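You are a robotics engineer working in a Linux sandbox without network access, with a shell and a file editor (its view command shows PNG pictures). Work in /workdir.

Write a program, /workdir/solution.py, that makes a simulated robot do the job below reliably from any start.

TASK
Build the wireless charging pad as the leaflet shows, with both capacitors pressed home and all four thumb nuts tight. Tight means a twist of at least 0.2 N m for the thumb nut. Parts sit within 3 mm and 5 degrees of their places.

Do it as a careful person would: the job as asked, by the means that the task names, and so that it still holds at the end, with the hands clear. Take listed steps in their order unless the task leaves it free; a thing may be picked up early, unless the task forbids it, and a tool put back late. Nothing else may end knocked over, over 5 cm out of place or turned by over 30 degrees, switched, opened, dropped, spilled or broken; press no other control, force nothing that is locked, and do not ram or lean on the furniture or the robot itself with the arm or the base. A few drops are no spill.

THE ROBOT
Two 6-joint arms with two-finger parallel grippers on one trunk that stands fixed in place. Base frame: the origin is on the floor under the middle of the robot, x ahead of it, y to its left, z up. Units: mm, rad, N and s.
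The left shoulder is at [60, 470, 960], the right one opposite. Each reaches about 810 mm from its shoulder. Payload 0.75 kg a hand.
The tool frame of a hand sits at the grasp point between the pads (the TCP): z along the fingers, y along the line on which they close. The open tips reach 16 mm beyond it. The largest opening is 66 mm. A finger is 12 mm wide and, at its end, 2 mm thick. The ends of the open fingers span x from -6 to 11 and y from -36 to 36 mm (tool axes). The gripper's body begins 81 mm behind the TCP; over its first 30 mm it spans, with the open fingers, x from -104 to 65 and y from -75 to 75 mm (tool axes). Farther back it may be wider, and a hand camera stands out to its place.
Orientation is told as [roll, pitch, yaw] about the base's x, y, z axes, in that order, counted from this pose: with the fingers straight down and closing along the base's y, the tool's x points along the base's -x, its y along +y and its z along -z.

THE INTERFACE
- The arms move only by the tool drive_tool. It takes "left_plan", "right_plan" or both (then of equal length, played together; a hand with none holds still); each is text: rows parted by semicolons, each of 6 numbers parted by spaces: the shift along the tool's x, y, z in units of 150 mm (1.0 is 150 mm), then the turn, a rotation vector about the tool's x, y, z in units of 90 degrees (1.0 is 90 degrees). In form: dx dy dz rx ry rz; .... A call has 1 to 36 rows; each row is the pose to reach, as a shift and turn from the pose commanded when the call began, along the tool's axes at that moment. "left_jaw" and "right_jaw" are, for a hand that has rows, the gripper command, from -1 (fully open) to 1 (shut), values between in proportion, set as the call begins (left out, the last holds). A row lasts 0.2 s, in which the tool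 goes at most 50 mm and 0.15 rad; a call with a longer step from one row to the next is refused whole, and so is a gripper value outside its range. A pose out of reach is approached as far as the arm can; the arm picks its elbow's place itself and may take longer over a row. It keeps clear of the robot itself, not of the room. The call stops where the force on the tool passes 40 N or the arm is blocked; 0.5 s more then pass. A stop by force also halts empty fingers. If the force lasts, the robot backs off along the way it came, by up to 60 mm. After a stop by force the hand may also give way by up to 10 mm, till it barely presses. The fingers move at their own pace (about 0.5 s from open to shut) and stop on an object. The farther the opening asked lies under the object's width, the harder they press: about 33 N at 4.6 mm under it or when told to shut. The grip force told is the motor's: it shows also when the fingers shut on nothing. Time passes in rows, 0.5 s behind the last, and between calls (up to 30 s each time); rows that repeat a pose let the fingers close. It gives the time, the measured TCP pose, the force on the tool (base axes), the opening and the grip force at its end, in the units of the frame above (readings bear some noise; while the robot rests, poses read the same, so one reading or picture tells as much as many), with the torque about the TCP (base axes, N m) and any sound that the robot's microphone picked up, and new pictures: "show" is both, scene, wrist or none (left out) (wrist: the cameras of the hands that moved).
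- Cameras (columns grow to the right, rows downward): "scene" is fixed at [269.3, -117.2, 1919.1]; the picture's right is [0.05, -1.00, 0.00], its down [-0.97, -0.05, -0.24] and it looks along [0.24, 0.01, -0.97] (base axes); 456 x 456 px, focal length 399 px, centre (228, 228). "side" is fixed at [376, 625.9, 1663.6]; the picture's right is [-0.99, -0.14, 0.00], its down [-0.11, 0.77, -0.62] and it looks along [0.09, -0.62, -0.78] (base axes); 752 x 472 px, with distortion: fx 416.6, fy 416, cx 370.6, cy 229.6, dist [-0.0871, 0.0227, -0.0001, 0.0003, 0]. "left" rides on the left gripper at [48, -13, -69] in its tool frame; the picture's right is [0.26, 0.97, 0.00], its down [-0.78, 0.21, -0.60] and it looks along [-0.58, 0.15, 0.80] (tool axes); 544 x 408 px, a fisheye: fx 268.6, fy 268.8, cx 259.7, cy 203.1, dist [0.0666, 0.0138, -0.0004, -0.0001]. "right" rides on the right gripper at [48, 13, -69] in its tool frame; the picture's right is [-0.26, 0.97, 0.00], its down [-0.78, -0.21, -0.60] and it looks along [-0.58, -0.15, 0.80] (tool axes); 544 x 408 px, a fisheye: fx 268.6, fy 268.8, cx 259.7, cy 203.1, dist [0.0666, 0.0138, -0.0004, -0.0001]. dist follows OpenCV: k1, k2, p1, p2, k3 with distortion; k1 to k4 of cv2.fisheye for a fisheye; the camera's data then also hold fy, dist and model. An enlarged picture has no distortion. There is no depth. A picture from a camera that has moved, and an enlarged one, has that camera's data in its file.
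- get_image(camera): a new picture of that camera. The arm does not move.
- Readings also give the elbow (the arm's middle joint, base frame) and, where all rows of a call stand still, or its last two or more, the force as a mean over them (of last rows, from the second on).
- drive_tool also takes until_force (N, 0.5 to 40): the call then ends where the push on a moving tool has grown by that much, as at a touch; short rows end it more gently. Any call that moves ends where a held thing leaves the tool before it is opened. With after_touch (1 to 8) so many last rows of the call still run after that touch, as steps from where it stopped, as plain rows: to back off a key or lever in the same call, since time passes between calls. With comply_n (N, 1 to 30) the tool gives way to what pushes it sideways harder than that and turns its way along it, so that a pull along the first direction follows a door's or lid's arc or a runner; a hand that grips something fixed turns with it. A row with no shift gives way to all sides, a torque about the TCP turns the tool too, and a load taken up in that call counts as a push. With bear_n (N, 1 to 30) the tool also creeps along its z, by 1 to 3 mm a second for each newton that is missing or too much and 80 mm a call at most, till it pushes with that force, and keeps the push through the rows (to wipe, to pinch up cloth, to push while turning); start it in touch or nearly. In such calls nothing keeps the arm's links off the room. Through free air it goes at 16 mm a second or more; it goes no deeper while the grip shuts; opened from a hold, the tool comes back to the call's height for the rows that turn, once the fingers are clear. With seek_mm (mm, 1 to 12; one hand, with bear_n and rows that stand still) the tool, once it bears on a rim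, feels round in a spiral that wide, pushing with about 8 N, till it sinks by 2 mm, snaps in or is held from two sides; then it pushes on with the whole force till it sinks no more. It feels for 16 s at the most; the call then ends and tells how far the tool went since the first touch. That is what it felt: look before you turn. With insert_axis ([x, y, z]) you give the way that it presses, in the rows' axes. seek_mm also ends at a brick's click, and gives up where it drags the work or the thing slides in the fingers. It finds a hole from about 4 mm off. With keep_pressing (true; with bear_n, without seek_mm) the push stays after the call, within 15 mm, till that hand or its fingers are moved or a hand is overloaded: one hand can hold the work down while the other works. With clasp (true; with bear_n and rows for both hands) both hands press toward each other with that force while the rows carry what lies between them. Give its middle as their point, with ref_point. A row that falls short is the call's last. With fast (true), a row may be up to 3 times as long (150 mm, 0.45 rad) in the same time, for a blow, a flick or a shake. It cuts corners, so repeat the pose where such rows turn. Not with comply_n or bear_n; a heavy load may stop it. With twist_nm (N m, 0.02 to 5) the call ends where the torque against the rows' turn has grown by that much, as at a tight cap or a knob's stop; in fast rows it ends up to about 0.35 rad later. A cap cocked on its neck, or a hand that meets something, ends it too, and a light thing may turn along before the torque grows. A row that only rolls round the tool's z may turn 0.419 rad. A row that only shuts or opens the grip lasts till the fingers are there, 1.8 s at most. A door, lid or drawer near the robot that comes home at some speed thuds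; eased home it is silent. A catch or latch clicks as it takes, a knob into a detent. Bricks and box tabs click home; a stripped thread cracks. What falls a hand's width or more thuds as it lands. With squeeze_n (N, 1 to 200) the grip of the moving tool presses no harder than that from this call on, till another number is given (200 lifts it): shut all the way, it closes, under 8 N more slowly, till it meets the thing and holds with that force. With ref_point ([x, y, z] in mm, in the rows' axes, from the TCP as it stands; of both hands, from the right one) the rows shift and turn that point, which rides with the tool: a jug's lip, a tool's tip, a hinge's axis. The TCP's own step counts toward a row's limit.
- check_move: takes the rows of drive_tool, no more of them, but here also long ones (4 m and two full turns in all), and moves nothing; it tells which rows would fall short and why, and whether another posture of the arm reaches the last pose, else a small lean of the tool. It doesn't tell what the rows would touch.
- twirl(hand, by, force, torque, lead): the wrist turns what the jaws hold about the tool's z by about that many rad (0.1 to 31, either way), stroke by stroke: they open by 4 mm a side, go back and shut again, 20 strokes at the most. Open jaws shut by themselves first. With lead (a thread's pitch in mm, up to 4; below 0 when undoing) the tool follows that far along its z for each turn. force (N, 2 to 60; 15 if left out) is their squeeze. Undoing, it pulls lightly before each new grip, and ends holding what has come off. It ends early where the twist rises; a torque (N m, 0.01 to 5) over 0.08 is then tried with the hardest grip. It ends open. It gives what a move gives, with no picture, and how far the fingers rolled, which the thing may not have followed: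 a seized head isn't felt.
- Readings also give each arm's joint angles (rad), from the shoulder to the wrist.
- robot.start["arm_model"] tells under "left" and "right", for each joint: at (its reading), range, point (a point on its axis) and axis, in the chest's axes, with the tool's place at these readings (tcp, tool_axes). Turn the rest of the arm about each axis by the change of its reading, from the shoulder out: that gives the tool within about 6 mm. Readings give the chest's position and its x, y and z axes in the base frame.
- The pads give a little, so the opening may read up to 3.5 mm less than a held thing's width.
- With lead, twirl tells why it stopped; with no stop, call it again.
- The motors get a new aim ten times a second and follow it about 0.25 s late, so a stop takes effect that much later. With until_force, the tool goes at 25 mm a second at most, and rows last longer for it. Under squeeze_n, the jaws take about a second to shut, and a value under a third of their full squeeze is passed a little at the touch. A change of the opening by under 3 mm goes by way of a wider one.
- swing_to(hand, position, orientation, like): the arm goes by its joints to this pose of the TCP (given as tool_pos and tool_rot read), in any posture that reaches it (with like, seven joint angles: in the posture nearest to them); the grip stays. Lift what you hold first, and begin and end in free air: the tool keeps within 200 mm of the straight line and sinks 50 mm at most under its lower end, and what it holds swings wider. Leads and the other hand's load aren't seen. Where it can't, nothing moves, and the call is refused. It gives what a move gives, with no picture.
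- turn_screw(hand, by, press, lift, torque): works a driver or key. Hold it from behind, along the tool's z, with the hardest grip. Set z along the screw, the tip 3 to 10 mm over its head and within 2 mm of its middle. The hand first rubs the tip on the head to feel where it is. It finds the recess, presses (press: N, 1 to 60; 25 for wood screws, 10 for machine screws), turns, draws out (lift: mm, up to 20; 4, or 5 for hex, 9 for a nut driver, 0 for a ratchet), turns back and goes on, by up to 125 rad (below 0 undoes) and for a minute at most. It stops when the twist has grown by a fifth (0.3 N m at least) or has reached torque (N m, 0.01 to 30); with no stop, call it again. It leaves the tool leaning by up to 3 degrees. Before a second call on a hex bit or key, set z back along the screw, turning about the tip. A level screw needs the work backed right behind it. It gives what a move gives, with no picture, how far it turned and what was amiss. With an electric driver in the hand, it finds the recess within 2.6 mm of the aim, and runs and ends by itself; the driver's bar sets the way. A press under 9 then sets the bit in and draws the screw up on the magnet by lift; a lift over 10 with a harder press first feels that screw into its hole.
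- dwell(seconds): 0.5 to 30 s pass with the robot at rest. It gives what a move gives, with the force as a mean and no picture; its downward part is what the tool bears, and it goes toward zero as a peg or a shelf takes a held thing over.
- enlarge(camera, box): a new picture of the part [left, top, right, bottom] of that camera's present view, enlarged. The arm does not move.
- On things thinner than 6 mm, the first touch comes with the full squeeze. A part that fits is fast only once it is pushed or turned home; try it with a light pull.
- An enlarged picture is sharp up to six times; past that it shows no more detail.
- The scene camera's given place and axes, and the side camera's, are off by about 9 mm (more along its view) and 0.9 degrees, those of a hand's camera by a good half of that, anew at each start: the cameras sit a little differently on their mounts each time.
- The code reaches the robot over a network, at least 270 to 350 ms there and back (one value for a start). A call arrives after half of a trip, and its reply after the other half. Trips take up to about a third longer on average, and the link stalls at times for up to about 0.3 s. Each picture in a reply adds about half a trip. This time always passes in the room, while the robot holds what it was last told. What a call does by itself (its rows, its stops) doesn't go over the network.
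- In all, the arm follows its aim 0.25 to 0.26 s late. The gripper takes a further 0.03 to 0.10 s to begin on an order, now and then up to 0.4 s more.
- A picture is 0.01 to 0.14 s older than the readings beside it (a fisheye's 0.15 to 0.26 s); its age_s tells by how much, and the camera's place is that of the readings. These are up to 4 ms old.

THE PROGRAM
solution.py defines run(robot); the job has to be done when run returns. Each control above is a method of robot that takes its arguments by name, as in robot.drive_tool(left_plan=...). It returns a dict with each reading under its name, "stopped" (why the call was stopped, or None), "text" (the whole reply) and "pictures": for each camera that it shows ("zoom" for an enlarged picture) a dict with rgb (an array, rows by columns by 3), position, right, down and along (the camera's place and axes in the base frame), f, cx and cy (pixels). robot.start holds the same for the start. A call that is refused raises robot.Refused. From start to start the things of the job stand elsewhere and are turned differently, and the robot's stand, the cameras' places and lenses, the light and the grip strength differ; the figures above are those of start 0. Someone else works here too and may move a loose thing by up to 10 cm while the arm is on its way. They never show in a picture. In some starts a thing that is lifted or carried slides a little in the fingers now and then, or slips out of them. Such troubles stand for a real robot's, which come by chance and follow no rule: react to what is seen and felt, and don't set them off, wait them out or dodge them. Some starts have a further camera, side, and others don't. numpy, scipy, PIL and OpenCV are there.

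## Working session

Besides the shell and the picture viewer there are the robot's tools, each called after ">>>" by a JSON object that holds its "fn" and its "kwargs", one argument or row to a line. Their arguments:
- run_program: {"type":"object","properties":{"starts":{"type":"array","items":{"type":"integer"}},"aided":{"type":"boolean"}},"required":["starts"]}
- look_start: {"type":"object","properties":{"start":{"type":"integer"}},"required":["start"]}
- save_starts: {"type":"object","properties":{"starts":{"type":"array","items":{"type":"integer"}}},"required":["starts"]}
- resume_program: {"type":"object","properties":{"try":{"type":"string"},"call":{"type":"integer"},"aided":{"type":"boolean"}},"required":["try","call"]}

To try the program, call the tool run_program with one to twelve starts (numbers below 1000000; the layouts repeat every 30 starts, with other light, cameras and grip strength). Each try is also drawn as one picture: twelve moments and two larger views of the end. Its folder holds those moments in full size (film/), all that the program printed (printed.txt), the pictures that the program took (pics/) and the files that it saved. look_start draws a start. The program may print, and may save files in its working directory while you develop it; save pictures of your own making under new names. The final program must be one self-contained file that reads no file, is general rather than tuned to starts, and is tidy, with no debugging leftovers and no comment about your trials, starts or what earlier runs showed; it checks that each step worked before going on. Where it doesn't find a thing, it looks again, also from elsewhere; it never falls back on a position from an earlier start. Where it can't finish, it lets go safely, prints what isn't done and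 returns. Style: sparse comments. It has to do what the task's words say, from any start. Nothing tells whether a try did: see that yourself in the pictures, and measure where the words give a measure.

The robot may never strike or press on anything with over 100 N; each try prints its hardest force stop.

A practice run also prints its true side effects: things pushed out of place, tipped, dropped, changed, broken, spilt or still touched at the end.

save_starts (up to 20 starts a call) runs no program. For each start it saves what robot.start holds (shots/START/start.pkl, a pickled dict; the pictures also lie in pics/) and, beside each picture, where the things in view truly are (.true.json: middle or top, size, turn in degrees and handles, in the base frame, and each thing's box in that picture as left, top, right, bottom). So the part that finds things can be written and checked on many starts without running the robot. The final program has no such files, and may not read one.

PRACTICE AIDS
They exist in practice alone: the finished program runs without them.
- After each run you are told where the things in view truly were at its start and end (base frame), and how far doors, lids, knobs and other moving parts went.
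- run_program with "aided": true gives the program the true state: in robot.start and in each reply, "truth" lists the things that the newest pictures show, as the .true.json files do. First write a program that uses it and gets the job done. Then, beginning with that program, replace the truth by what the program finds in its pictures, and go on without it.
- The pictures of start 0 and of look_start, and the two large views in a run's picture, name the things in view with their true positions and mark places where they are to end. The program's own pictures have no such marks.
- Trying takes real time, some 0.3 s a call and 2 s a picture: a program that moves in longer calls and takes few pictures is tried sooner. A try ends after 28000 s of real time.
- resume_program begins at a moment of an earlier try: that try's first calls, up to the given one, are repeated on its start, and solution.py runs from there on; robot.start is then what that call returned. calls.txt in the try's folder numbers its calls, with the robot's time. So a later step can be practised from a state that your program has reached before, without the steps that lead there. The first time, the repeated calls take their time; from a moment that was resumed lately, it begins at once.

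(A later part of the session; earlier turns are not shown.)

>>> {"fn": "run_program", "kwargs": {
  "starts": [0,6,9,11,13,15,16,22,24,25,26,28],
  "aided": true
}}

```text
start 0: the program ran to its end; ended at 104 s after 33 calls; force stops 0; side effects: none; picture: runs/010_start0/film.png
truly, at the start (base frame, mm): pad base middle [600.0, -60.0, 774.0], turned -90.0 degrees; ferrite bar middle [557.0, 282.0, 751.0], turned 179.0 degrees; ferrite bar middle [474.0, 133.0, 751.0], turned 28.0 degrees; ferrite bar middle [730.0, 383.0, 746.0], turned -82.0 degrees; ferrite bar middle [401.0, 302.0, 746.0], turned -122.0 degrees; ferrite bar middle [573.0, 381.0, 746.0], turned 62.0 degrees; ferrite bar middle [411.0, -14.0, 746.0], turned 66.0 degrees; copper coil middle [637.0, 164.0, 757.0], turned -4.0 degrees; clear cover middle [641.0, -325.0, 770.0], turned -90.0 degrees; spacer middle [433.0, -94.0, 760.0], turned 159.0 degrees; spacer middle [501.0, -393.0, 765.0], turned -157.0 degrees; spacer middle [548.0, -177.0, 760.0], turned 69.0 degrees; spacer middle [533.0, -525.0, 760.0], turned -164.0 degrees; film capacitor middle [493.0, 328.0, 764.0], turned -77.0 degrees; film capacitor middle [648.0, 379.0, 758.0], turned -49.0 degrees; thumb nut middle [527.0, -272.0, 752.0], turned 39.0 degrees
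truly, at the end (base frame, mm): pad base middle [600.0, -60.0, 774.0], turned -90.0 degrees; ferrite bar middle [557.0, 282.0, 751.0], turned 179.0 degrees; ferrite bar middle [474.0, 133.0, 751.0], turned 28.0 degrees; ferrite bar middle [730.0, 383.0, 746.0], turned -82.0 degrees; ferrite bar middle [401.0, 302.0, 746.0], turned -122.0 degrees; ferrite bar middle [573.0, 381.0, 746.0], turned 62.0 degrees; ferrite bar middle [411.0, -14.0, 746.0], turned 66.0 degrees; copper coil middle [637.0, 164.0, 757.0], turned -4.0 degrees; clear cover middle [641.0, -325.0, 770.0], turned -90.0 degrees; spacer middle [433.0, -94.0, 760.0], turned 159.0 degrees; spacer middle [501.0, -393.0, 765.0], turned -157.0 degrees; spacer middle [548.0, -177.0, 760.0], turned 69.0 degrees; spacer middle [533.0, -525.0, 760.0], turned -164.0 degrees; film capacitor middle [493.0, 328.0, 764.0], turned -77.0 degrees; film capacitor middle [648.0, 379.0, 758.0], turned -49.0 degrees; thumb nut middle [527.0, -272.0, 752.0], turned 39.0 degrees
left fingers 0.86 0.8746509224374505
  0.87 [-1.32 -1.95  0.99 -0.04  0.38 -0.1 ]
  0.87 [ 0.22  0.66  0.24  0.15 -0.21  0.11]
  0.81 [-0.78  0.34 -0.6   0.13  0.16  0.01]
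  0.84 [-0.08 -0.11  0.01 -0.03  0.03  0.03]
  0.75 [ 0.09 -0.13 -0.2  -0.13 -0.04 -0.11]
  0.91 [ 0.26 -0.18 -0.41 -0.06 -0.08 -0.07]
right fingers 0.90 0.9147105756528187
  0.86 [ 1.55 -1.42  1.03 -0.2   0.12 -0.19]
  0.87 [ 1.61  0.51  1.31 -0.22 -0.19 -0.05]
  0.82 [-0.29  1.14  0.23  0.04  0.18 -0.06]
  0.89 [-0.17  0.42  0.61  0.01 -0.06  0.05]
  0.87 [-0.41  0.21  0.48  0.09 -0.1   0.05]
  0.90 [ 0.22  0.55 -0.27  0.21 -0.25  0.09]
104.2 [array([-1.48,  0.19, -0.2 ,  3.4 ,  0.74,  1.65]), array([-0.91,  0.19, -0.15,  1.99,  2.68,  1.33])] [570.53 -61.95 740.  ] -0.4269929306310975

start 6: the program ran to its end; ended at 105 s after 33 calls; force stops 0; side effects: none; picture: runs/010_start6/film.png
truly, at the start (base frame, mm): pad base middle [600.0, 40.0, 774.0], turned -90.0 degrees; ferrite bar middle [753.0, 482.0, 746.0], turned 117.0 degrees; ferrite bar middle [764.0, 341.0, 746.0], turned -76.0 degrees; ferrite bar middle [402.0, 300.0, 746.0], turned -53.0 degrees; ferrite bar middle [468.0, 210.0, 751.0], turned -90.0 degrees; ferrite bar middle [448.0, 498.0, 746.0], turned -11.0 degrees; ferrite bar middle [447.0, 93.0, 746.0], turned -124.0 degrees; copper coil middle [631.0, 260.0, 757.0], turned -90.0 degrees; clear cover middle [648.0, -235.0, 770.0], turned -88.0 degrees; spacer middle [403.0, -333.0, 760.0], turned -108.0 degrees; spacer middle [446.0, -63.0, 760.0], turned 36.0 degrees; spacer middle [426.0, 33.0, 760.0], turned -165.0 degrees; spacer middle [462.0, -144.0, 765.0], turned 74.0 degrees; film capacitor middle [390.0, 452.0, 750.0], turned 74.0 degrees; film capacitor middle [500.0, 413.0, 763.0], turned -18.0 degrees; thumb nut middle [404.0, -37.0, 747.0], turned 93.0 degrees
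truly, at the end (base frame, mm): pad base middle [600.0, 40.0, 774.0], turned -90.0 degrees; ferrite bar middle [753.0, 482.0, 746.0], turned 117.0 degrees; ferrite bar middle [764.0, 341.0, 746.0], turned -76.0 degrees; ferrite bar middle [402.0, 300.0, 746.0], turned -53.0 degrees; ferrite bar middle [468.0, 210.0, 751.0], turned -90.0 degrees; ferrite bar middle [448.0, 498.0, 746.0], turned -11.0 degrees; ferrite bar middle [447.0, 93.0, 746.0], turned -124.0 degrees; copper coil middle [631.0, 260.0, 757.0], turned -90.0 degrees; clear cover middle [648.0, -235.0, 770.0], turned -88.0 degrees; spacer middle [403.0, -333.0, 760.0], turned -108.0 degrees; spacer middle [446.0, -63.0, 760.0], turned 36.0 degrees; spacer middle [426.0, 33.0, 760.0], turned -165.0 degrees; spacer middle [462.0, -144.0, 765.0], turned 74.0 degrees; film capacitor middle [390.0, 452.0, 750.0], turned 74.0 degrees; film capacitor middle [500.0, 413.0, 763.0], turned -18.0 degrees; thumb nut middle [404.0, -37.0, 747.0], turned 93.0 degrees
left fingers 0.91 0.8730795069508956
  0.87 [ 1.8   5.55  0.78  0.75 -0.44  0.32]
  0.89 [ 1.47 -2.19  1.46 -0.06 -0.4   0.24]
  0.85 [-0.21  0.33 -1.02  0.11  0.17  0.17]
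  0.89 [-0.29 -0.14  0.09 -0.08  0.05 -0.06]
  0.80 [ 0.23 -0.21  0.47 -0.18  0.06 -0.18]
  0.91 [ 0.04 -0.27 -0.7  -0.2  -0.32 -0.01]
right fingers 0.92 0.8974488669007111
  0.86 [-0.72  0.58  0.98 -0.09 -0.08 -0.03]
  0.86 [ 0.44  0.61  0.41  0.05 -0.33 -0.11]
  0.86 [-0.05 -0.19 -1.11 -0.01  0.06  0.05]
  0.82 [-0.4  -0.46  0.06 -0.04  0.14  0.01]
  0.81 [-1.01  0.63  0.52  0.13  0.18  0.09]
  0.91 [-0.09 -0.57 -0.14  0.04 -0.09 -0.03]
104.5 [array([-0.37,  0.05,  0.12,  0.23,  0.31, -1.74]), array([-0.91,  0.15, -0.15,  0.71,  2.95, -5.87])] [571.82  36.15 740.  ] -0.5124036885603137

start 9: the program ran to its end; ended at 104 s after 33 calls; force stops 0; side effects: none; picture: runs/010_start9/film.png
truly, at the start (base frame, mm): pad base middle [492.0, -50.0, 774.0], turned -94.0 degrees; ferrite bar middle [473.0, 387.0, 746.0], turned 178.0 degrees; ferrite bar middle [668.0, 305.0, 746.0], turned 24.0 degrees; ferrite bar middle [383.0, 146.0, 751.0], turned -178.0 degrees; ferrite bar middle [302.0, 268.0, 746.0], turned 51.0 degrees; ferrite bar middle [333.0, -117.0, 746.0], turned 76.0 degrees; ferrite bar middle [402.0, 233.0, 751.0], turned 88.0 degrees; copper coil middle [531.0, 160.0, 757.0], turned -90.0 degrees; clear cover middle [541.0, -325.0, 770.0], turned -90.0 degrees; spacer middle [299.0, 1.0, 760.0], turned 31.0 degrees; spacer middle [354.0, -424.0, 765.0], turned -161.0 degrees; spacer middle [472.0, -488.0, 760.0], turned 39.0 degrees; spacer middle [395.0, -571.0, 760.0], turned 32.0 degrees; film capacitor middle [672.0, 194.0, 750.0], turned 38.0 degrees; film capacitor middle [444.0, 425.0, 758.0], turned -179.0 degrees; thumb nut middle [413.0, -213.0, 752.0], turned -127.0 degrees
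truly, at the end (base frame, mm): pad base middle [492.0, -50.0, 774.0], turned -94.0 degrees; ferrite bar middle [473.0, 387.0, 746.0], turned 178.0 degrees; ferrite bar middle [668.0, 305.0, 746.0], turned 24.0 degrees; ferrite bar middle [383.0, 146.0, 751.0], turned -178.0 degrees; ferrite bar middle [302.0, 268.0, 746.0], turned 51.0 degrees; ferrite bar middle [333.0, -117.0, 746.0], turned 76.0 degrees; ferrite bar middle [402.0, 233.0, 751.0], turned 88.0 degrees; copper coil middle [531.0, 160.0, 757.0], turned -90.0 degrees; clear cover middle [541.0, -325.0, 770.0], turned -90.0 degrees; spacer middle [299.0, 1.0, 760.0], turned 31.0 degrees; spacer middle [354.0, -424.0, 765.0], turned -161.0 degrees; spacer middle [472.0, -488.0, 760.0], turned 39.0 degrees; spacer middle [395.0, -571.0, 760.0], turned 32.0 degrees; film capacitor middle [672.0, 194.0, 750.0], turned 38.0 degrees; film capacitor middle [444.0, 425.0, 758.0], turned -179.0 degrees; thumb nut middle [413.0, -213.0, 752.0], turned -127.0 degrees
left fingers 0.73 0.9031788164016364
  0.86 [ 1.63 -1.23  1.23  0.1   0.02  0.03]
  0.88 [ 0.97  0.04  0.65  0.32 -0.09  0.13]
  0.86 [-0.21 -0.62  0.52  0.07  0.24  0.19]
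  0.88 [-0.12  0.69 -0.05  0.01  0.08 -0.09]
  0.84 [ 0.42  0.12 -0.05 -0.11  0.03 -0.34]
  0.91 [-0.18  0.1  -0.81 -0.08 -0.33  0.03]
right fingers 0.94 0.8912914001982702
  0.84 [ 1.22  1.52  0.37 -0.03  0.3   0.03]
  0.87 [ 1.16  0.03  0.27  0.2  -0.34  0.21]
  0.83 [-0.2  -0.06  0.26  0.01 -0.08  0.06]
  0.85 [0.29 0.29 0.1  0.16 0.03 0.04]
  0.83 [ 0.25 -0.25  0.19  0.2   0.03  0.01]
  0.89 [ 0.35  0.1  -0.3   0.19 -0.09  0.08]
104.2 [array([ 0.28, -0.54,  1.16, -1.02,  0.41, -0.36]), array([ 0.52, -0.06,  0.53, -2.58,  0.96,  1.48])] [462.67 -49.98 740.  ] -4.439484538789589

start 11: the program ran to its end; ended at 103 s after 33 calls; force stops 0; side effects: none; picture: runs/010_start11/film.png
truly, at the start (base frame, mm): pad base middle [496.0, -39.0, 774.0], turned -89.0 degrees; ferrite bar middle [418.0, 159.0, 751.0], turned -92.0 degrees; ferrite bar middle [380.0, 268.0, 751.0], turned 0.0 degrees; ferrite bar middle [380.0, 226.0, 751.0], turned 0.0 degrees; ferrite bar middle [462.0, 390.0, 746.0], turned -130.0 degrees; ferrite bar middle [538.0, 405.0, 746.0], turned 123.0 degrees; ferrite bar middle [326.0, 1.0, 746.0], turned 111.0 degrees; copper coil middle [531.0, 160.0, 757.0], turned -90.0 degrees; clear cover middle [541.0, -325.0, 770.0], turned -90.0 degrees; spacer middle [311.0, -254.0, 760.0], turned -42.0 degrees; spacer middle [382.0, -530.0, 760.0], turned 57.0 degrees; spacer middle [398.0, -302.0, 765.0], turned -98.0 degrees; spacer middle [365.0, -489.0, 760.0], turned 41.0 degrees; film capacitor middle [560.0, 257.0, 755.0], turned 40.0 degrees; film capacitor middle [320.0, 191.0, 762.0], turned 167.0 degrees; thumb nut middle [378.0, -366.0, 752.0], turned 173.0 degrees
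truly, at the end (base frame, mm): pad base middle [496.0, -39.0, 774.0], turned -89.0 degrees; ferrite bar middle [418.0, 159.0, 751.0], turned -92.0 degrees; ferrite bar middle [380.0, 268.0, 751.0], turned 0.0 degrees; ferrite bar middle [380.0, 226.0, 751.0], turned 0.0 degrees; ferrite bar middle [462.0, 390.0, 746.0], turned -130.0 degrees; ferrite bar middle [538.0, 405.0, 746.0], turned 123.0 degrees; ferrite bar middle [326.0, 1.0, 746.0], turned 111.0 degrees; copper coil middle [531.0, 160.0, 757.0], turned -90.0 degrees; clear cover middle [541.0, -325.0, 770.0], turned -90.0 degrees; spacer middle [311.0, -254.0, 760.0], turned -42.0 degrees; spacer middle [382.0, -530.0, 760.0], turned 57.0 degrees; spacer middle [398.0, -302.0, 765.0], turned -98.0 degrees; spacer middle [365.0, -489.0, 760.0], turned 41.0 degrees; film capacitor middle [560.0, 257.0, 755.0], turned 40.0 degrees; film capacitor middle [320.0, 191.0, 762.0], turned 167.0 degrees; thumb nut middle [378.0, -366.0, 752.0], turned 173.0 degrees
left fingers 0.87 0.8819130163899865
  0.89 [2.05 3.4  1.26 0.14 0.06 0.35]
  0.89 [ 0.33  0.78  0.29  0.18 -0.24  0.07]
  0.88 [-1.5  -0.24 -0.37  0.07  0.32 -0.02]
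  0.91 [-0.08 -0.18  0.08 -0.12 -0.05 -0.05]
  0.84 [ 0.1   0.17 -0.84 -0.2  -0.09 -0.17]
  0.88 [-0.09 -0.62 -0.19 -0.1  -0.06 -0.08]
right fingers 0.81 0.8740978483418979
  0.82 [ 0.99 -0.47 -0.16 -0.15  0.09 -0.11]
  0.82 [ 1.88  0.35  1.62 -0.22 -0.23  0.05]
  0.78 [-0.28  0.16  0.04  0.16 -0.23 -0.03]
  0.84 [ 0.06  0.26  0.22 -0.03 -0.    0.02]
  0.83 [-0.24  0.03 -0.15  0.09 -0.08  0.04]
  0.89 [ 0.01  0.32 -0.41  0.11 -0.25  0.09]
102.6 [array([-0.11, -0.22, -0.06,  1.04,  1.83, -0.63]), array([ 0.03,  0.01, -0.37,  1.7 ,  0.33, -1.88])] [469.11 -36.01 740.  ] 1.1610977525749064

start 13: the program ran to its end; ended at 103 s after 33 calls; force stops 0; side effects: none; picture: runs/010_start13/film.png
truly, at the start (base frame, mm): pad base middle [587.0, 30.0, 774.0], turned -88.0 degrees; ferrite bar middle [474.0, 485.0, 746.0], turned -59.0 degrees; ferrite bar middle [638.0, 511.0, 746.0], turned 74.0 degrees; ferrite bar middle [500.0, 229.0, 751.0], turned -167.0 degrees; ferrite bar middle [417.0, 94.0, 746.0], turned -20.0 degrees; ferrite bar middle [413.0, 37.0, 746.0], turned 41.0 degrees; ferrite bar middle [417.0, 376.0, 746.0], turned -86.0 degrees; copper coil middle [631.0, 260.0, 757.0], turned -90.0 degrees; clear cover middle [641.0, -225.0, 770.0], turned -90.0 degrees; spacer middle [400.0, -148.0, 760.0], turned 157.0 degrees; spacer middle [660.0, -431.0, 760.0], turned -6.0 degrees; spacer middle [444.0, -43.0, 760.0], turned -51.0 degrees; spacer middle [572.0, -103.0, 765.0], turned 26.0 degrees; film capacitor middle [569.0, 431.0, 764.0], turned 115.0 degrees; film capacitor middle [723.0, 384.0, 758.0], turned -95.0 degrees; thumb nut middle [458.0, -215.0, 752.0], turned 128.0 degrees
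truly, at the end (base frame, mm): pad base middle [587.0, 30.0, 774.0], turned -88.0 degrees; ferrite bar middle [474.0, 485.0, 746.0], turned -59.0 degrees; ferrite bar middle [638.0, 511.0, 746.0], turned 74.0 degrees; ferrite bar middle [500.0, 229.0, 751.0], turned -167.0 degrees; ferrite bar middle [417.0, 94.0, 746.0], turned -20.0 degrees; ferrite bar middle [413.0, 37.0, 746.0], turned 41.0 degrees; ferrite bar middle [417.0, 376.0, 746.0], turned -86.0 degrees; copper coil middle [631.0, 260.0, 757.0], turned -90.0 degrees; clear cover middle [641.0, -225.0, 770.0], turned -90.0 degrees; spacer middle [400.0, -148.0, 760.0], turned 157.0 degrees; spacer middle [660.0, -431.0, 760.0], turned -6.0 degrees; spacer middle [444.0, -43.0, 760.0], turned -51.0 degrees; spacer middle [572.0, -103.0, 765.0], turned 26.0 degrees; film capacitor middle [569.0, 431.0, 764.0], turned 115.0 degrees; film capacitor middle [723.0, 384.0, 758.0], turned -95.0 degrees; thumb nut middle [458.0, -215.0, 752.0], turned 128.0 degrees
left fingers 0.92 0.8919437647911322
  0.87 [ 1.33 -1.46  1.86 -0.01  0.35 -0.04]
  0.89 [ 0.87  0.45 -0.15  0.17 -0.4   0.19]
  0.85 [-0.45 -0.04  0.   -0.06  0.   -0.04]
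  0.89 [ 0.02 -0.02 -0.03 -0.03  0.06 -0.07]
  0.83 [-0.03 -0.34 -0.36 -0.18  0.15 -0.14]
  0.91 [ 0.24  0.08 -0.19 -0.15 -0.21 -0.03]
right fingers 0.90 0.913389646398397
  0.86 [ 0.44 -1.79  0.76 -0.37  0.19 -0.16]
  0.85 [ 2.98  2.19  2.21  0.08 -0.32  0.07]
  0.85 [-1.86 -1.47 -0.98 -0.06  0.21  0.28]
  0.87 [-0.2  -1.25 -0.43 -0.14 -0.   -0.11]
  0.81 [-0.07 -0.45  0.11 -0.03 -0.17 -0.12]
  0.91 [ 1.49 -0.81 -0.14  0.13 -0.47 -0.15]
102.8 [array([-0.52, -0.23,  0.21,  0.94, -1.4 ,  0.82]), array([-1.38,  0.27, -0.89,  3.5 ,  1.54, -2.74])] [565.44  28.76 740.  ] 1.4939211374971613

start 15: the program ran to its end; ended at 105 s after 33 calls; force stops 0; side effects: none; picture: runs/010_start15/film.png
truly, at the start (base frame, mm): pad base middle [519.0, 84.0, 774.0], turned 78.0 degrees; ferrite bar middle [727.0, 470.0, 746.0], turned -81.0 degrees; ferrite bar middle [452.0, 429.0, 751.0], turned -133.0 degrees; ferrite bar middle [349.0, 596.0, 746.0], turned 141.0 degrees; ferrite bar middle [300.0, 320.0, 746.0], turned 86.0 degrees; ferrite bar middle [364.0, 410.0, 751.0], turned 106.0 degrees; ferrite bar middle [324.0, 165.0, 746.0], turned 131.0 degrees; copper coil middle [531.0, 310.0, 757.0], turned -90.0 degrees; clear cover middle [541.0, -175.0, 770.0], turned -90.0 degrees; spacer middle [310.0, -136.0, 760.0], turned -172.0 degrees; spacer middle [532.0, -293.0, 765.0], turned -90.0 degrees; spacer middle [309.0, -74.0, 760.0], turned -61.0 degrees; spacer middle [422.0, -217.0, 765.0], turned -134.0 degrees; film capacitor middle [429.0, 535.0, 758.0], turned -68.0 degrees; film capacitor middle [614.0, 516.0, 750.0], turned -23.0 degrees; thumb nut middle [343.0, 14.0, 747.0], turned -64.0 degrees
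truly, at the end (base frame, mm): pad base middle [519.0, 84.0, 774.0], turned 78.0 degrees; ferrite bar middle [727.0, 470.0, 746.0], turned -81.0 degrees; ferrite bar middle [452.0, 429.0, 751.0], turned -133.0 degrees; ferrite bar middle [349.0, 596.0, 746.0], turned 141.0 degrees; ferrite bar middle [300.0, 320.0, 746.0], turned 86.0 degrees; ferrite bar middle [364.0, 410.0, 751.0], turned 106.0 degrees; ferrite bar middle [324.0, 165.0, 746.0], turned 131.0 degrees; copper coil middle [531.0, 310.0, 757.0], turned -90.0 degrees; clear cover middle [541.0, -175.0, 770.0], turned -90.0 degrees; spacer middle [310.0, -136.0, 760.0], turned -172.0 degrees; spacer middle [532.0, -293.0, 765.0], turned -90.0 degrees; spacer middle [309.0, -74.0, 760.0], turned -61.0 degrees; spacer middle [422.0, -217.0, 765.0], turned -134.0 degrees; film capacitor middle [429.0, 535.0, 758.0], turned -68.0 degrees; film capacitor middle [614.0, 516.0, 750.0], turned -23.0 degrees; thumb nut middle [343.0, 14.0, 747.0], turned -64.0 degrees
left fingers 0.84 0.8522662576038722
  0.80 [-1.61  2.16  1.08  0.3  -0.07  0.4 ]
  0.85 [ 1.01  0.54  0.07  0.05 -0.13 -0.02]
  0.82 [-0.61 -0.39  0.01  0.01  0.09 -0.02]
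  0.83 [-0.18  0.02  0.09  0.03 -0.23 -0.02]
  0.78 [ 0.09 -0.22  0.22 -0.22  0.13 -0.01]
  0.84 [-0.08 -0.39  0.15 -0.18  0.36  0.02]
right fingers 0.86 0.8768125816024182
  0.84 [-1.21 -0.38 -0.41 -0.3  -0.16  0.18]
  0.84 [ 1.02 -0.94  0.26 -0.16 -0.3  -0.1 ]
  0.81 [ 0.4  -0.82 -0.72 -0.13 -0.17 -0.16]
  0.82 [ 0.39  0.77  0.45  0.02  0.05 -0.  ]
  0.81 [-0.23  0.6   0.04 -0.04  0.17 -0.2 ]
  0.91 [ 0.09 -0.57 -0.36 -0.17  0.09 -0.05]
104.5 [array([-1.1 ,  0.34, -0.05,  3.61,  2.31, -0.07]), array([-1.51,  0.07, -0.08,  5.26,  1.54, -0.06])] [534.69  82.37 740.  ] 167.9284599727764

start 16: the program ran to its end; ended at 102 s after 33 calls; force stops 0; side effects: none; picture: runs/010_start16/film.png
truly, at the start (base frame, mm): pad base middle [500.0, 90.0, 774.0], turned -90.0 degrees; ferrite bar middle [644.0, 529.0, 746.0], turned 73.0 degrees; ferrite bar middle [689.0, 443.0, 746.0], turned -78.0 degrees; ferrite bar middle [485.0, 452.0, 751.0], turned 78.0 degrees; ferrite bar middle [362.0, 257.0, 751.0], turned -169.0 degrees; ferrite bar middle [474.0, 588.0, 746.0], turned -14.0 degrees; ferrite bar middle [390.0, 421.0, 751.0], turned -87.0 degrees; copper coil middle [531.0, 310.0, 757.0], turned -90.0 degrees; clear cover middle [541.0, -175.0, 770.0], turned -90.0 degrees; spacer middle [326.0, 132.0, 760.0], turned -158.0 degrees; spacer middle [349.0, 85.0, 760.0], turned -98.0 degrees; spacer middle [346.0, -344.0, 748.0], turned 179.0 degrees; spacer middle [320.0, -102.0, 760.0], turned -14.0 degrees; film capacitor middle [570.0, 478.0, 765.0], turned 114.0 degrees; film capacitor middle [339.0, 412.0, 764.0], turned -5.0 degrees; thumb nut middle [403.0, -385.0, 747.0], turned 126.0 degrees
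truly, at the end (base frame, mm): pad base middle [500.0, 90.0, 774.0], turned -90.0 degrees; ferrite bar middle [644.0, 529.0, 746.0], turned 73.0 degrees; ferrite bar middle [689.0, 443.0, 746.0], turned -78.0 degrees; ferrite bar middle [485.0, 452.0, 751.0], turned 78.0 degrees; ferrite bar middle [362.0, 257.0, 751.0], turned -169.0 degrees; ferrite bar middle [474.0, 588.0, 746.0], turned -14.0 degrees; ferrite bar middle [390.0, 421.0, 751.0], turned -87.0 degrees; copper coil middle [531.0, 310.0, 757.0], turned -90.0 degrees; clear cover middle [541.0, -175.0, 770.0], turned -90.0 degrees; spacer middle [326.0, 132.0, 760.0], turned -158.0 degrees; spacer middle [349.0, 85.0, 760.0], turned -98.0 degrees; spacer middle [346.0, -344.0, 748.0], turned 179.0 degrees; spacer middle [320.0, -102.0, 760.0], turned -14.0 degrees; film capacitor middle [570.0, 478.0, 765.0], turned 114.0 degrees; film capacitor middle [339.0, 412.0, 764.0], turned -5.0 degrees; thumb nut middle [403.0, -385.0, 747.0], turned 126.0 degrees
left fingers 0.88 0.9022540821531162
  0.84 [ 6.87 -2.9   2.2  -0.65  0.7  -0.01]
  0.88 [ 3.18 -1.55  0.38  0.37 -0.96  0.17]
  0.87 [-0.72 -0.12  0.08  0.01 -0.05  0.19]
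  0.87 [ 0.38 -0.18 -0.39  0.03 -0.22 -0.01]
  0.85 [ 0.75 -0.05 -0.49 -0.24  0.03 -0.12]
  0.87 [ 0.32 -0.47 -0.75 -0.41 -0.15 -0.11]
right fingers 0.88 0.8903775226079511
  0.88 [ 0.36 -3.36  0.98 -0.49  0.16 -0.16]
  0.84 [ 1.22  0.7   0.5  -0.18 -0.27 -0.13]
  0.83 [ 0.21 -0.73 -0.74 -0.25  0.17 -0.05]
  0.87 [-0.83  0.06  0.19 -0.06  0.1   0.03]
  0.83 [-0.65  0.77  0.68  0.07 -0.08  0.1 ]
  0.91 [ 0.07  0.28  0.1  -0.02 -0.25 -0.05]
101.4 [array([ 1.02, -0.64, -0.16, -4.37, -0.79,  2.61]), array([-1.72, -0.67, -0.59,  3.45,  2.46, -0.84])] [479.89  85.91 740.  ] -0.5807525350717263

start 22: the program ran to its end; ended at 102 s after 33 calls; force stops 0; side effects: none; picture: runs/010_start22/film.png
truly, at the start (base frame, mm): pad base middle [551.0, 24.0, 774.0], turned -89.0 degrees; ferrite bar middle [582.0, 363.0, 751.0], turned 175.0 degrees; ferrite bar middle [422.0, 298.0, 751.0], turned 172.0 degrees; ferrite bar middle [495.0, 495.0, 746.0], turned -111.0 degrees; ferrite bar middle [370.0, -32.0, 746.0], turned -116.0 degrees; ferrite bar middle [361.0, 207.0, 746.0], turned 116.0 degrees; ferrite bar middle [419.0, 482.0, 746.0], turned 159.0 degrees; copper coil middle [581.0, 260.0, 757.0], turned -90.0 degrees; clear cover middle [591.0, -225.0, 770.0], turned -90.0 degrees; spacer middle [342.0, -129.0, 760.0], turned -110.0 degrees; spacer middle [346.0, -279.0, 760.0], turned -51.0 degrees; spacer middle [574.0, -421.0, 760.0], turned -144.0 degrees; spacer middle [359.0, -243.0, 760.0], turned -103.0 degrees; film capacitor middle [483.0, 408.0, 755.0], turned -68.0 degrees; film capacitor middle [724.0, 380.0, 750.0], turned 59.0 degrees; thumb nut middle [453.0, -160.0, 752.0], turned 97.0 degrees
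truly, at the end (base frame, mm): pad base middle [551.0, 24.0, 774.0], turned -89.0 degrees; ferrite bar middle [582.0, 363.0, 751.0], turned 175.0 degrees; ferrite bar middle [422.0, 298.0, 751.0], turned 172.0 degrees; ferrite bar middle [495.0, 495.0, 746.0], turned -111.0 degrees; ferrite bar middle [370.0, -32.0, 746.0], turned -116.0 degrees; ferrite bar middle [361.0, 207.0, 746.0], turned 116.0 degrees; ferrite bar middle [419.0, 482.0, 746.0], turned 159.0 degrees; copper coil middle [581.0, 260.0, 757.0], turned -90.0 degrees; clear cover middle [591.0, -225.0, 770.0], turned -90.0 degrees; spacer middle [342.0, -129.0, 760.0], turned -110.0 degrees; spacer middle [346.0, -279.0, 760.0], turned -51.0 degrees; spacer middle [574.0, -421.0, 760.0], turned -144.0 degrees; spacer middle [359.0, -243.0, 760.0], turned -103.0 degrees; film capacitor middle [483.0, 408.0, 755.0], turned -68.0 degrees; film capacitor middle [724.0, 380.0, 750.0], turned 59.0 degrees; thumb nut middle [453.0, -160.0, 752.0], turned 97.0 degrees
left fingers 0.79 0.9185922859728888
  0.88 [ 1.88  3.59  1.69  0.28 -0.28  0.37]
  0.87 [ 1.64 -0.77  0.63  0.11 -0.4   0.1 ]
  0.88 [-0.18 -0.05  0.08 -0.13  0.1   0.12]
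  0.89 [-0.07 -0.1   0.    0.01  0.05 -0.09]
  0.84 [ 0.48 -0.03  0.27  0.08 -0.04 -0.01]
  0.92 [ 0.04 -0.35 -0.64  0.03 -0.13 -0.02]
right fingers 0.90 0.8940491245008174
  0.84 [ 0.58 -1.64  0.74 -0.33 -0.12 -0.31]
  0.83 [ 1.1  -0.07  0.17 -0.1  -0.16 -0.04]
  0.83 [ 0.18 -0.16  0.17 -0.05 -0.06  0.06]
  0.86 [-0.1   0.03  0.54  0.    0.    0.06]
  0.79 [ 0.02  0.47  0.12  0.11  0.11 -0.04]
  0.91 [-0.32  0.22 -0.43  0.12 -0.01  0.01]
101.7 [array([ 0.23, -0.24,  0.02, -0.23,  0.35, -1.19]), array([-0.82, -0.08, -0.4 ,  3.26, -0.28,  0.88])] [528.35  25.71 740.  ] 1.4758652802701486

start 24: the program ran to its end; ended at 102 s after 33 calls; force stops 0; side effects: none; picture: runs/010_start24/film.png
truly, at the start (base frame, mm): pad base middle [505.0, -13.0, 774.0], turned -92.0 degrees; ferrite bar middle [379.0, 159.0, 751.0], turned -169.0 degrees; ferrite bar middle [499.0, 418.0, 746.0], turned 16.0 degrees; ferrite bar middle [579.0, 428.0, 746.0], turned -22.0 degrees; ferrite bar middle [693.0, 275.0, 746.0], turned 34.0 degrees; ferrite bar middle [402.0, 212.0, 751.0], turned 128.0 degrees; ferrite bar middle [320.0, -38.0, 746.0], turned -58.0 degrees; copper coil middle [531.0, 210.0, 757.0], turned -90.0 degrees; clear cover middle [541.0, -275.0, 770.0], turned -90.0 degrees; spacer middle [380.0, -153.0, 765.0], turned -51.0 degrees; spacer middle [325.0, 61.0, 760.0], turned 59.0 degrees; spacer middle [318.0, -337.0, 760.0], turned 114.0 degrees; spacer middle [295.0, -397.0, 760.0], turned 26.0 degrees; film capacitor middle [311.0, 300.0, 761.0], turned 178.0 degrees; film capacitor middle [358.0, 453.0, 758.0], turned 18.0 degrees; thumb nut middle [585.0, -449.0, 747.0], turned 126.0 degrees
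truly, at the end (base frame, mm): pad base middle [505.0, -13.0, 774.0], turned -92.0 degrees; ferrite bar middle [379.0, 159.0, 751.0], turned -169.0 degrees; ferrite bar middle [499.0, 418.0, 746.0], turned 16.0 degrees; ferrite bar middle [579.0, 428.0, 746.0], turned -22.0 degrees; ferrite bar middle [693.0, 275.0, 746.0], turned 34.0 degrees; ferrite bar middle [402.0, 212.0, 751.0], turned 128.0 degrees; ferrite bar middle [320.0, -38.0, 746.0], turned -58.0 degrees; copper coil middle [531.0, 210.0, 757.0], turned -90.0 degrees; clear cover middle [541.0, -275.0, 770.0], turned -90.0 degrees; spacer middle [380.0, -153.0, 765.0], turned -51.0 degrees; spacer middle [325.0, 61.0, 760.0], turned 59.0 degrees; spacer middle [318.0, -337.0, 760.0], turned 114.0 degrees; spacer middle [295.0, -397.0, 760.0], turned 26.0 degrees; film capacitor middle [311.0, 300.0, 761.0], turned 178.0 degrees; film capacitor middle [358.0, 453.0, 758.0], turned 18.0 degrees; thumb nut middle [585.0, -449.0, 747.0], turned 126.0 degrees
left fingers 0.82 0.9073889994164158
  0.88 [1.22 1.58 0.58 0.23 0.23 0.15]
  0.89 [ 1.06  0.39  0.38  0.24 -0.25  0.18]
  0.90 [-0.64 -0.31  0.12  0.02  0.17  0.01]
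  0.91 [-0.71 -0.01  0.24 -0.05  0.07 -0.09]
  0.85 [ 0.58  0.37 -0.1   0.15 -0.09 -0.05]
  0.91 [ 0.4  -0.   -0.62 -0.08 -0.32  0.06]
right fingers 0.88 0.9096528173905725
  0.88 [ 1.36  0.14  1.87 -0.15  0.05 -0.11]
  0.87 [ 0.62 -0.37  0.6   0.06 -0.07  0.01]
  0.86 [ 0.03 -0.4  -0.65 -0.08 -0.19 -0.03]
  0.89 [-0.23 -0.11  0.58  0.    0.15  0.03]
  0.86 [-0.15  0.33  0.19  0.08  0.27  0.07]
  0.91 [ 0.76  0.05 -0.63  0.18 -0.23  0.05]
101.7 [array([-0.03,  0.03, -0.12,  0.28,  0.19, -0.31]), array([ 0.56, -0.08, -0.02, -1.4 , -0.73,  3.78])] [482.73 -11.17 740.  ] -2.3916878537071904

start 25: the program ran to its end; ended at 102 s after 33 calls; force stops 0; side effects: none; picture: runs/010_start25/film.png
truly, at the start (base frame, mm): pad base middle [550.0, 90.0, 774.0], turned -90.0 degrees; ferrite bar middle [738.0, 427.0, 746.0], turned 112.0 degrees; ferrite bar middle [506.0, 535.0, 746.0], turned 24.0 degrees; ferrite bar middle [452.0, 357.0, 751.0], turned -119.0 degrees; ferrite bar middle [634.0, 520.0, 746.0], turned -151.0 degrees; ferrite bar middle [402.0, 354.0, 751.0], turned -76.0 degrees; ferrite bar middle [393.0, 118.0, 746.0], turned -141.0 degrees; copper coil middle [581.0, 310.0, 757.0], turned -90.0 degrees; clear cover middle [591.0, -175.0, 770.0], turned -90.0 degrees; spacer middle [360.0, 170.0, 760.0], turned 62.0 degrees; spacer middle [416.0, -121.0, 765.0], turned -132.0 degrees; spacer middle [407.0, -224.0, 765.0], turned -142.0 degrees; spacer middle [500.0, -52.0, 765.0], turned 126.0 degrees; film capacitor middle [369.0, 449.0, 762.0], turned -145.0 degrees; film capacitor middle [573.0, 533.0, 758.0], turned 101.0 degrees; thumb nut middle [549.0, -366.0, 747.0], turned 99.0 degrees
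truly, at the end (base frame, mm): pad base middle [550.0, 90.0, 774.0], turned -90.0 degrees; ferrite bar middle [738.0, 427.0, 746.0], turned 112.0 degrees; ferrite bar middle [506.0, 535.0, 746.0], turned 24.0 degrees; ferrite bar middle [452.0, 357.0, 751.0], turned -119.0 degrees; ferrite bar middle [634.0, 520.0, 746.0], turned -151.0 degrees; ferrite bar middle [402.0, 354.0, 751.0], turned -76.0 degrees; ferrite bar middle [393.0, 118.0, 746.0], turned -141.0 degrees; copper coil middle [581.0, 310.0, 757.0], turned -90.0 degrees; clear cover middle [591.0, -175.0, 770.0], turned -90.0 degrees; spacer middle [360.0, 170.0, 760.0], turned 62.0 degrees; spacer middle [416.0, -121.0, 765.0], turned -132.0 degrees; spacer middle [407.0, -224.0, 765.0], turned -142.0 degrees; spacer middle [500.0, -52.0, 765.0], turned 126.0 degrees; film capacitor middle [369.0, 449.0, 762.0], turned -145.0 degrees; film capacitor middle [573.0, 533.0, 758.0], turned 101.0 degrees; thumb nut middle [549.0, -366.0, 747.0], turned 99.0 degrees
left fingers 0.90 0.9192813448180095
  0.89 [ 1.29 -5.13 -0.54 -0.39  1.05 -0.56]
  0.91 [ 1.41  0.82  0.15  0.31 -0.35  0.12]
  0.91 [-0.5  -0.45  0.41 -0.09  0.13 -0.01]
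  0.91 [-0.42  0.23 -0.15 -0.04  0.01 -0.06]
  0.87 [-0.11  0.57  0.73 -0.06 -0.07  0.02]
  0.91 [-0.28 -0.47 -0.39 -0.09 -0.12 -0.08]
right fingers 0.91 0.9001766421334482
  0.88 [-0.22 -0.12 -0.55 -0.14  0.1   0.14]
  0.87 [ 0.89 -0.2   0.42  0.09 -0.21 -0.03]
  0.85 [-0.74 -0.4  -0.02  0.06  0.1   0.21]
  0.85 [-0.15  0.15  0.44 -0.07  0.13  0.02]
  0.79 [0.39 0.47 0.59 0.11 0.16 0.01]
  0.91 [ 0.68  0.28  0.2   0.14 -0.    0.04]
101.8 [array([-0.34,  0.22,  0.17,  1.08,  1.24,  3.24]), array([ 1.29,  0.43, -0.14, -3.33,  0.69,  1.47])] [520.42  90.04 740.  ] 0.15455111195746918

start 26: the program ran to its end; ended at 104 s after 33 calls; force stops 0; side effects: none; picture: runs/010_start26/film.png
truly, at the start (base frame, mm): pad base middle [599.0, 79.0, 774.0], turned -86.0 degrees; ferrite bar middle [462.0, 419.0, 751.0], turned -169.0 degrees; ferrite bar middle [764.0, 531.0, 746.0], turned 70.0 degrees; ferrite bar middle [526.0, 599.0, 746.0], turned -20.0 degrees; ferrite bar middle [545.0, 425.0, 751.0], turned 162.0 degrees; ferrite bar middle [597.0, 555.0, 746.0], turned -154.0 degrees; ferrite bar middle [497.0, 310.0, 751.0], turned -157.0 degrees; copper coil middle [631.0, 310.0, 757.0], turned -90.0 degrees; clear cover middle [641.0, -175.0, 770.0], turned -90.0 degrees; spacer middle [570.0, -350.0, 760.0], turned -78.0 degrees; spacer middle [458.0, -187.0, 765.0], turned -49.0 degrees; spacer middle [530.0, -102.0, 765.0], turned -123.0 degrees; spacer middle [455.0, -297.0, 765.0], turned 138.0 degrees; film capacitor middle [687.0, 532.0, 758.0], turned -137.0 degrees; film capacitor middle [660.0, 442.0, 759.0], turned 55.0 degrees; thumb nut middle [415.0, 98.0, 747.0], turned 167.0 degrees
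truly, at the end (base frame, mm): pad base middle [599.0, 79.0, 774.0], turned -86.0 degrees; ferrite bar middle [462.0, 419.0, 751.0], turned -169.0 degrees; ferrite bar middle [764.0, 531.0, 746.0], turned 70.0 degrees; ferrite bar middle [526.0, 599.0, 746.0], turned -20.0 degrees; ferrite bar middle [545.0, 425.0, 751.0], turned 162.0 degrees; ferrite bar middle [597.0, 555.0, 746.0], turned -154.0 degrees; ferrite bar middle [497.0, 310.0, 751.0], turned -157.0 degrees; copper coil middle [631.0, 310.0, 757.0], turned -90.0 degrees; clear cover middle [641.0, -175.0, 770.0], turned -90.0 degrees; spacer middle [570.0, -350.0, 760.0], turned -78.0 degrees; spacer middle [458.0, -187.0, 765.0], turned -49.0 degrees; spacer middle [530.0, -102.0, 765.0], turned -123.0 degrees; spacer middle [455.0, -297.0, 765.0], turned 138.0 degrees; film capacitor middle [687.0, 532.0, 758.0], turned -137.0 degrees; film capacitor middle [660.0, 442.0, 759.0], turned 55.0 degrees; thumb nut middle [415.0, 98.0, 747.0], turned 167.0 degrees
left fingers 0.87 0.8174470627246634
  0.83 [-0.91 12.48  0.88  1.44 -0.78  1.28]
  0.84 [ 1.28 -0.99  0.86  0.24 -0.42  0.28]
  0.80 [-0.27 -0.06 -0.28 -0.1   0.34  0.13]
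  0.85 [-0.16  0.4   0.1   0.17  0.01 -0.03]
  0.76 [ 0.21  0.91  0.04 -0.19 -0.02  0.05]
  0.86 [-0.7  -0.32 -0.62 -0.04 -0.19 -0.07]
right fingers 0.80 0.9017773424963983
  0.88 [ 0.21 -0.42  0.94 -0.14  0.12 -0.09]
  0.87 [ 0.57  0.11  0.32 -0.01 -0.21 -0.05]
  0.87 [-0.42 -0.21 -0.93  0.01  0.07  0.17]
  0.84 [-0.24 -0.62  0.06 -0.07  0.11 -0.07]
  0.79 [ 0.18 -0.28  0.82  0.21 -0.09 -0.35]
  0.91 [ 0.09 -0.44 -0.12 -0.03 -0.09  0.02]
103.6 [array([-0.43, -0.22,  0.01,  1.03, -1.39, -5.26]), array([ 0.22, -0.28,  0.16, -1.22, -1.11, -2.99])] [579.83  75.48 740.  ] 4.299022422805252

start 28: the program ran to its end; ended at 104 s after 33 calls; force stops 0; side effects: none; picture: runs/010_start28/film.png
truly, at the start (base frame, mm): pad base middle [600.0, 90.0, 774.0], turned -90.0 degrees; ferrite bar middle [624.0, 541.0, 746.0], turned 36.0 degrees; ferrite bar middle [744.0, 529.0, 746.0], turned 81.0 degrees; ferrite bar middle [528.0, 542.0, 746.0], turned -43.0 degrees; ferrite bar middle [428.0, 498.0, 746.0], turned 30.0 degrees; ferrite bar middle [553.0, 428.0, 751.0], turned 39.0 degrees; ferrite bar middle [457.0, 277.0, 751.0], turned 122.0 degrees; copper coil middle [631.0, 310.0, 757.0], turned -90.0 degrees; clear cover middle [641.0, -175.0, 770.0], turned -90.0 degrees; spacer middle [422.0, -305.0, 760.0], turned -150.0 degrees; spacer middle [398.0, -178.0, 760.0], turned -71.0 degrees; spacer middle [455.0, 10.0, 760.0], turned 179.0 degrees; spacer middle [392.0, -125.0, 760.0], turned 61.0 degrees; film capacitor middle [758.0, 299.0, 754.0], turned -91.0 degrees; film capacitor middle [672.0, 207.0, 758.0], turned -174.0 degrees; thumb nut middle [422.0, 162.0, 747.0], turned 63.0 degrees
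truly, at the end (base frame, mm): pad base middle [600.0, 90.0, 774.0], turned -90.0 degrees; ferrite bar middle [624.0, 541.0, 746.0], turned 36.0 degrees; ferrite bar middle [744.0, 529.0, 746.0], turned 81.0 degrees; ferrite bar middle [528.0, 542.0, 746.0], turned -43.0 degrees; ferrite bar middle [428.0, 498.0, 746.0], turned 30.0 degrees; ferrite bar middle [553.0, 428.0, 751.0], turned 39.0 degrees; ferrite bar middle [457.0, 277.0, 751.0], turned 122.0 degrees; copper coil middle [631.0, 310.0, 757.0], turned -90.0 degrees; clear cover middle [641.0, -175.0, 770.0], turned -90.0 degrees; spacer middle [422.0, -305.0, 760.0], turned -150.0 degrees; spacer middle [398.0, -178.0, 760.0], turned -71.0 degrees; spacer middle [455.0, 10.0, 760.0], turned 179.0 degrees; spacer middle [392.0, -125.0, 760.0], turned 61.0 degrees; film capacitor middle [758.0, 299.0, 754.0], turned -91.0 degrees; film capacitor middle [672.0, 207.0, 758.0], turned -174.0 degrees; thumb nut middle [422.0, 162.0, 747.0], turned 63.0 degrees
left fingers 0.87 0.9068330140241546
  0.89 [ 5.19 -9.31  0.22 -0.61  0.7  -0.41]
  0.91 [ 2.34 -1.12  0.42  0.23 -0.46  0.21]
  0.88 [-0.71  0.62 -1.03  0.12  0.15  0.04]
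  0.92 [-1.62  1.46 -0.24  0.17  0.3   0.1 ]
  0.85 [ 1.27 -0.2   1.05 -0.31 -0.35 -0.08]
  0.92 [-0.12  0.15 -0.49 -0.07 -0.14  0.03]
right fingers 0.89 0.8744082600447675
  0.84 [ 1.3  -2.16  0.74 -0.23  0.06 -0.1 ]
  0.81 [-0.32 -0.47 -2.26 -0.42 -0.05 -0.02]
  0.82 [ 2.28  0.53  1.74  0.09  0.16 -0.42]
  0.81 [-2.4  -0.04  0.41 -0.02  0.49  0.09]
  0.78 [-0.79  2.9   1.88  0.63  0.    0.55]
  0.90 [-0.21  0.03 -0.45  0.23 -0.11  0.12]
103.4 [array([ 0.61, -0.43,  0.17, -1.68,  0.17,  3.57]), array([ 0.75, -0.07, -0.12, -1.41, -0.67,  2.34])] [576.69  90.42 740.  ] 0.28612383940410446
```

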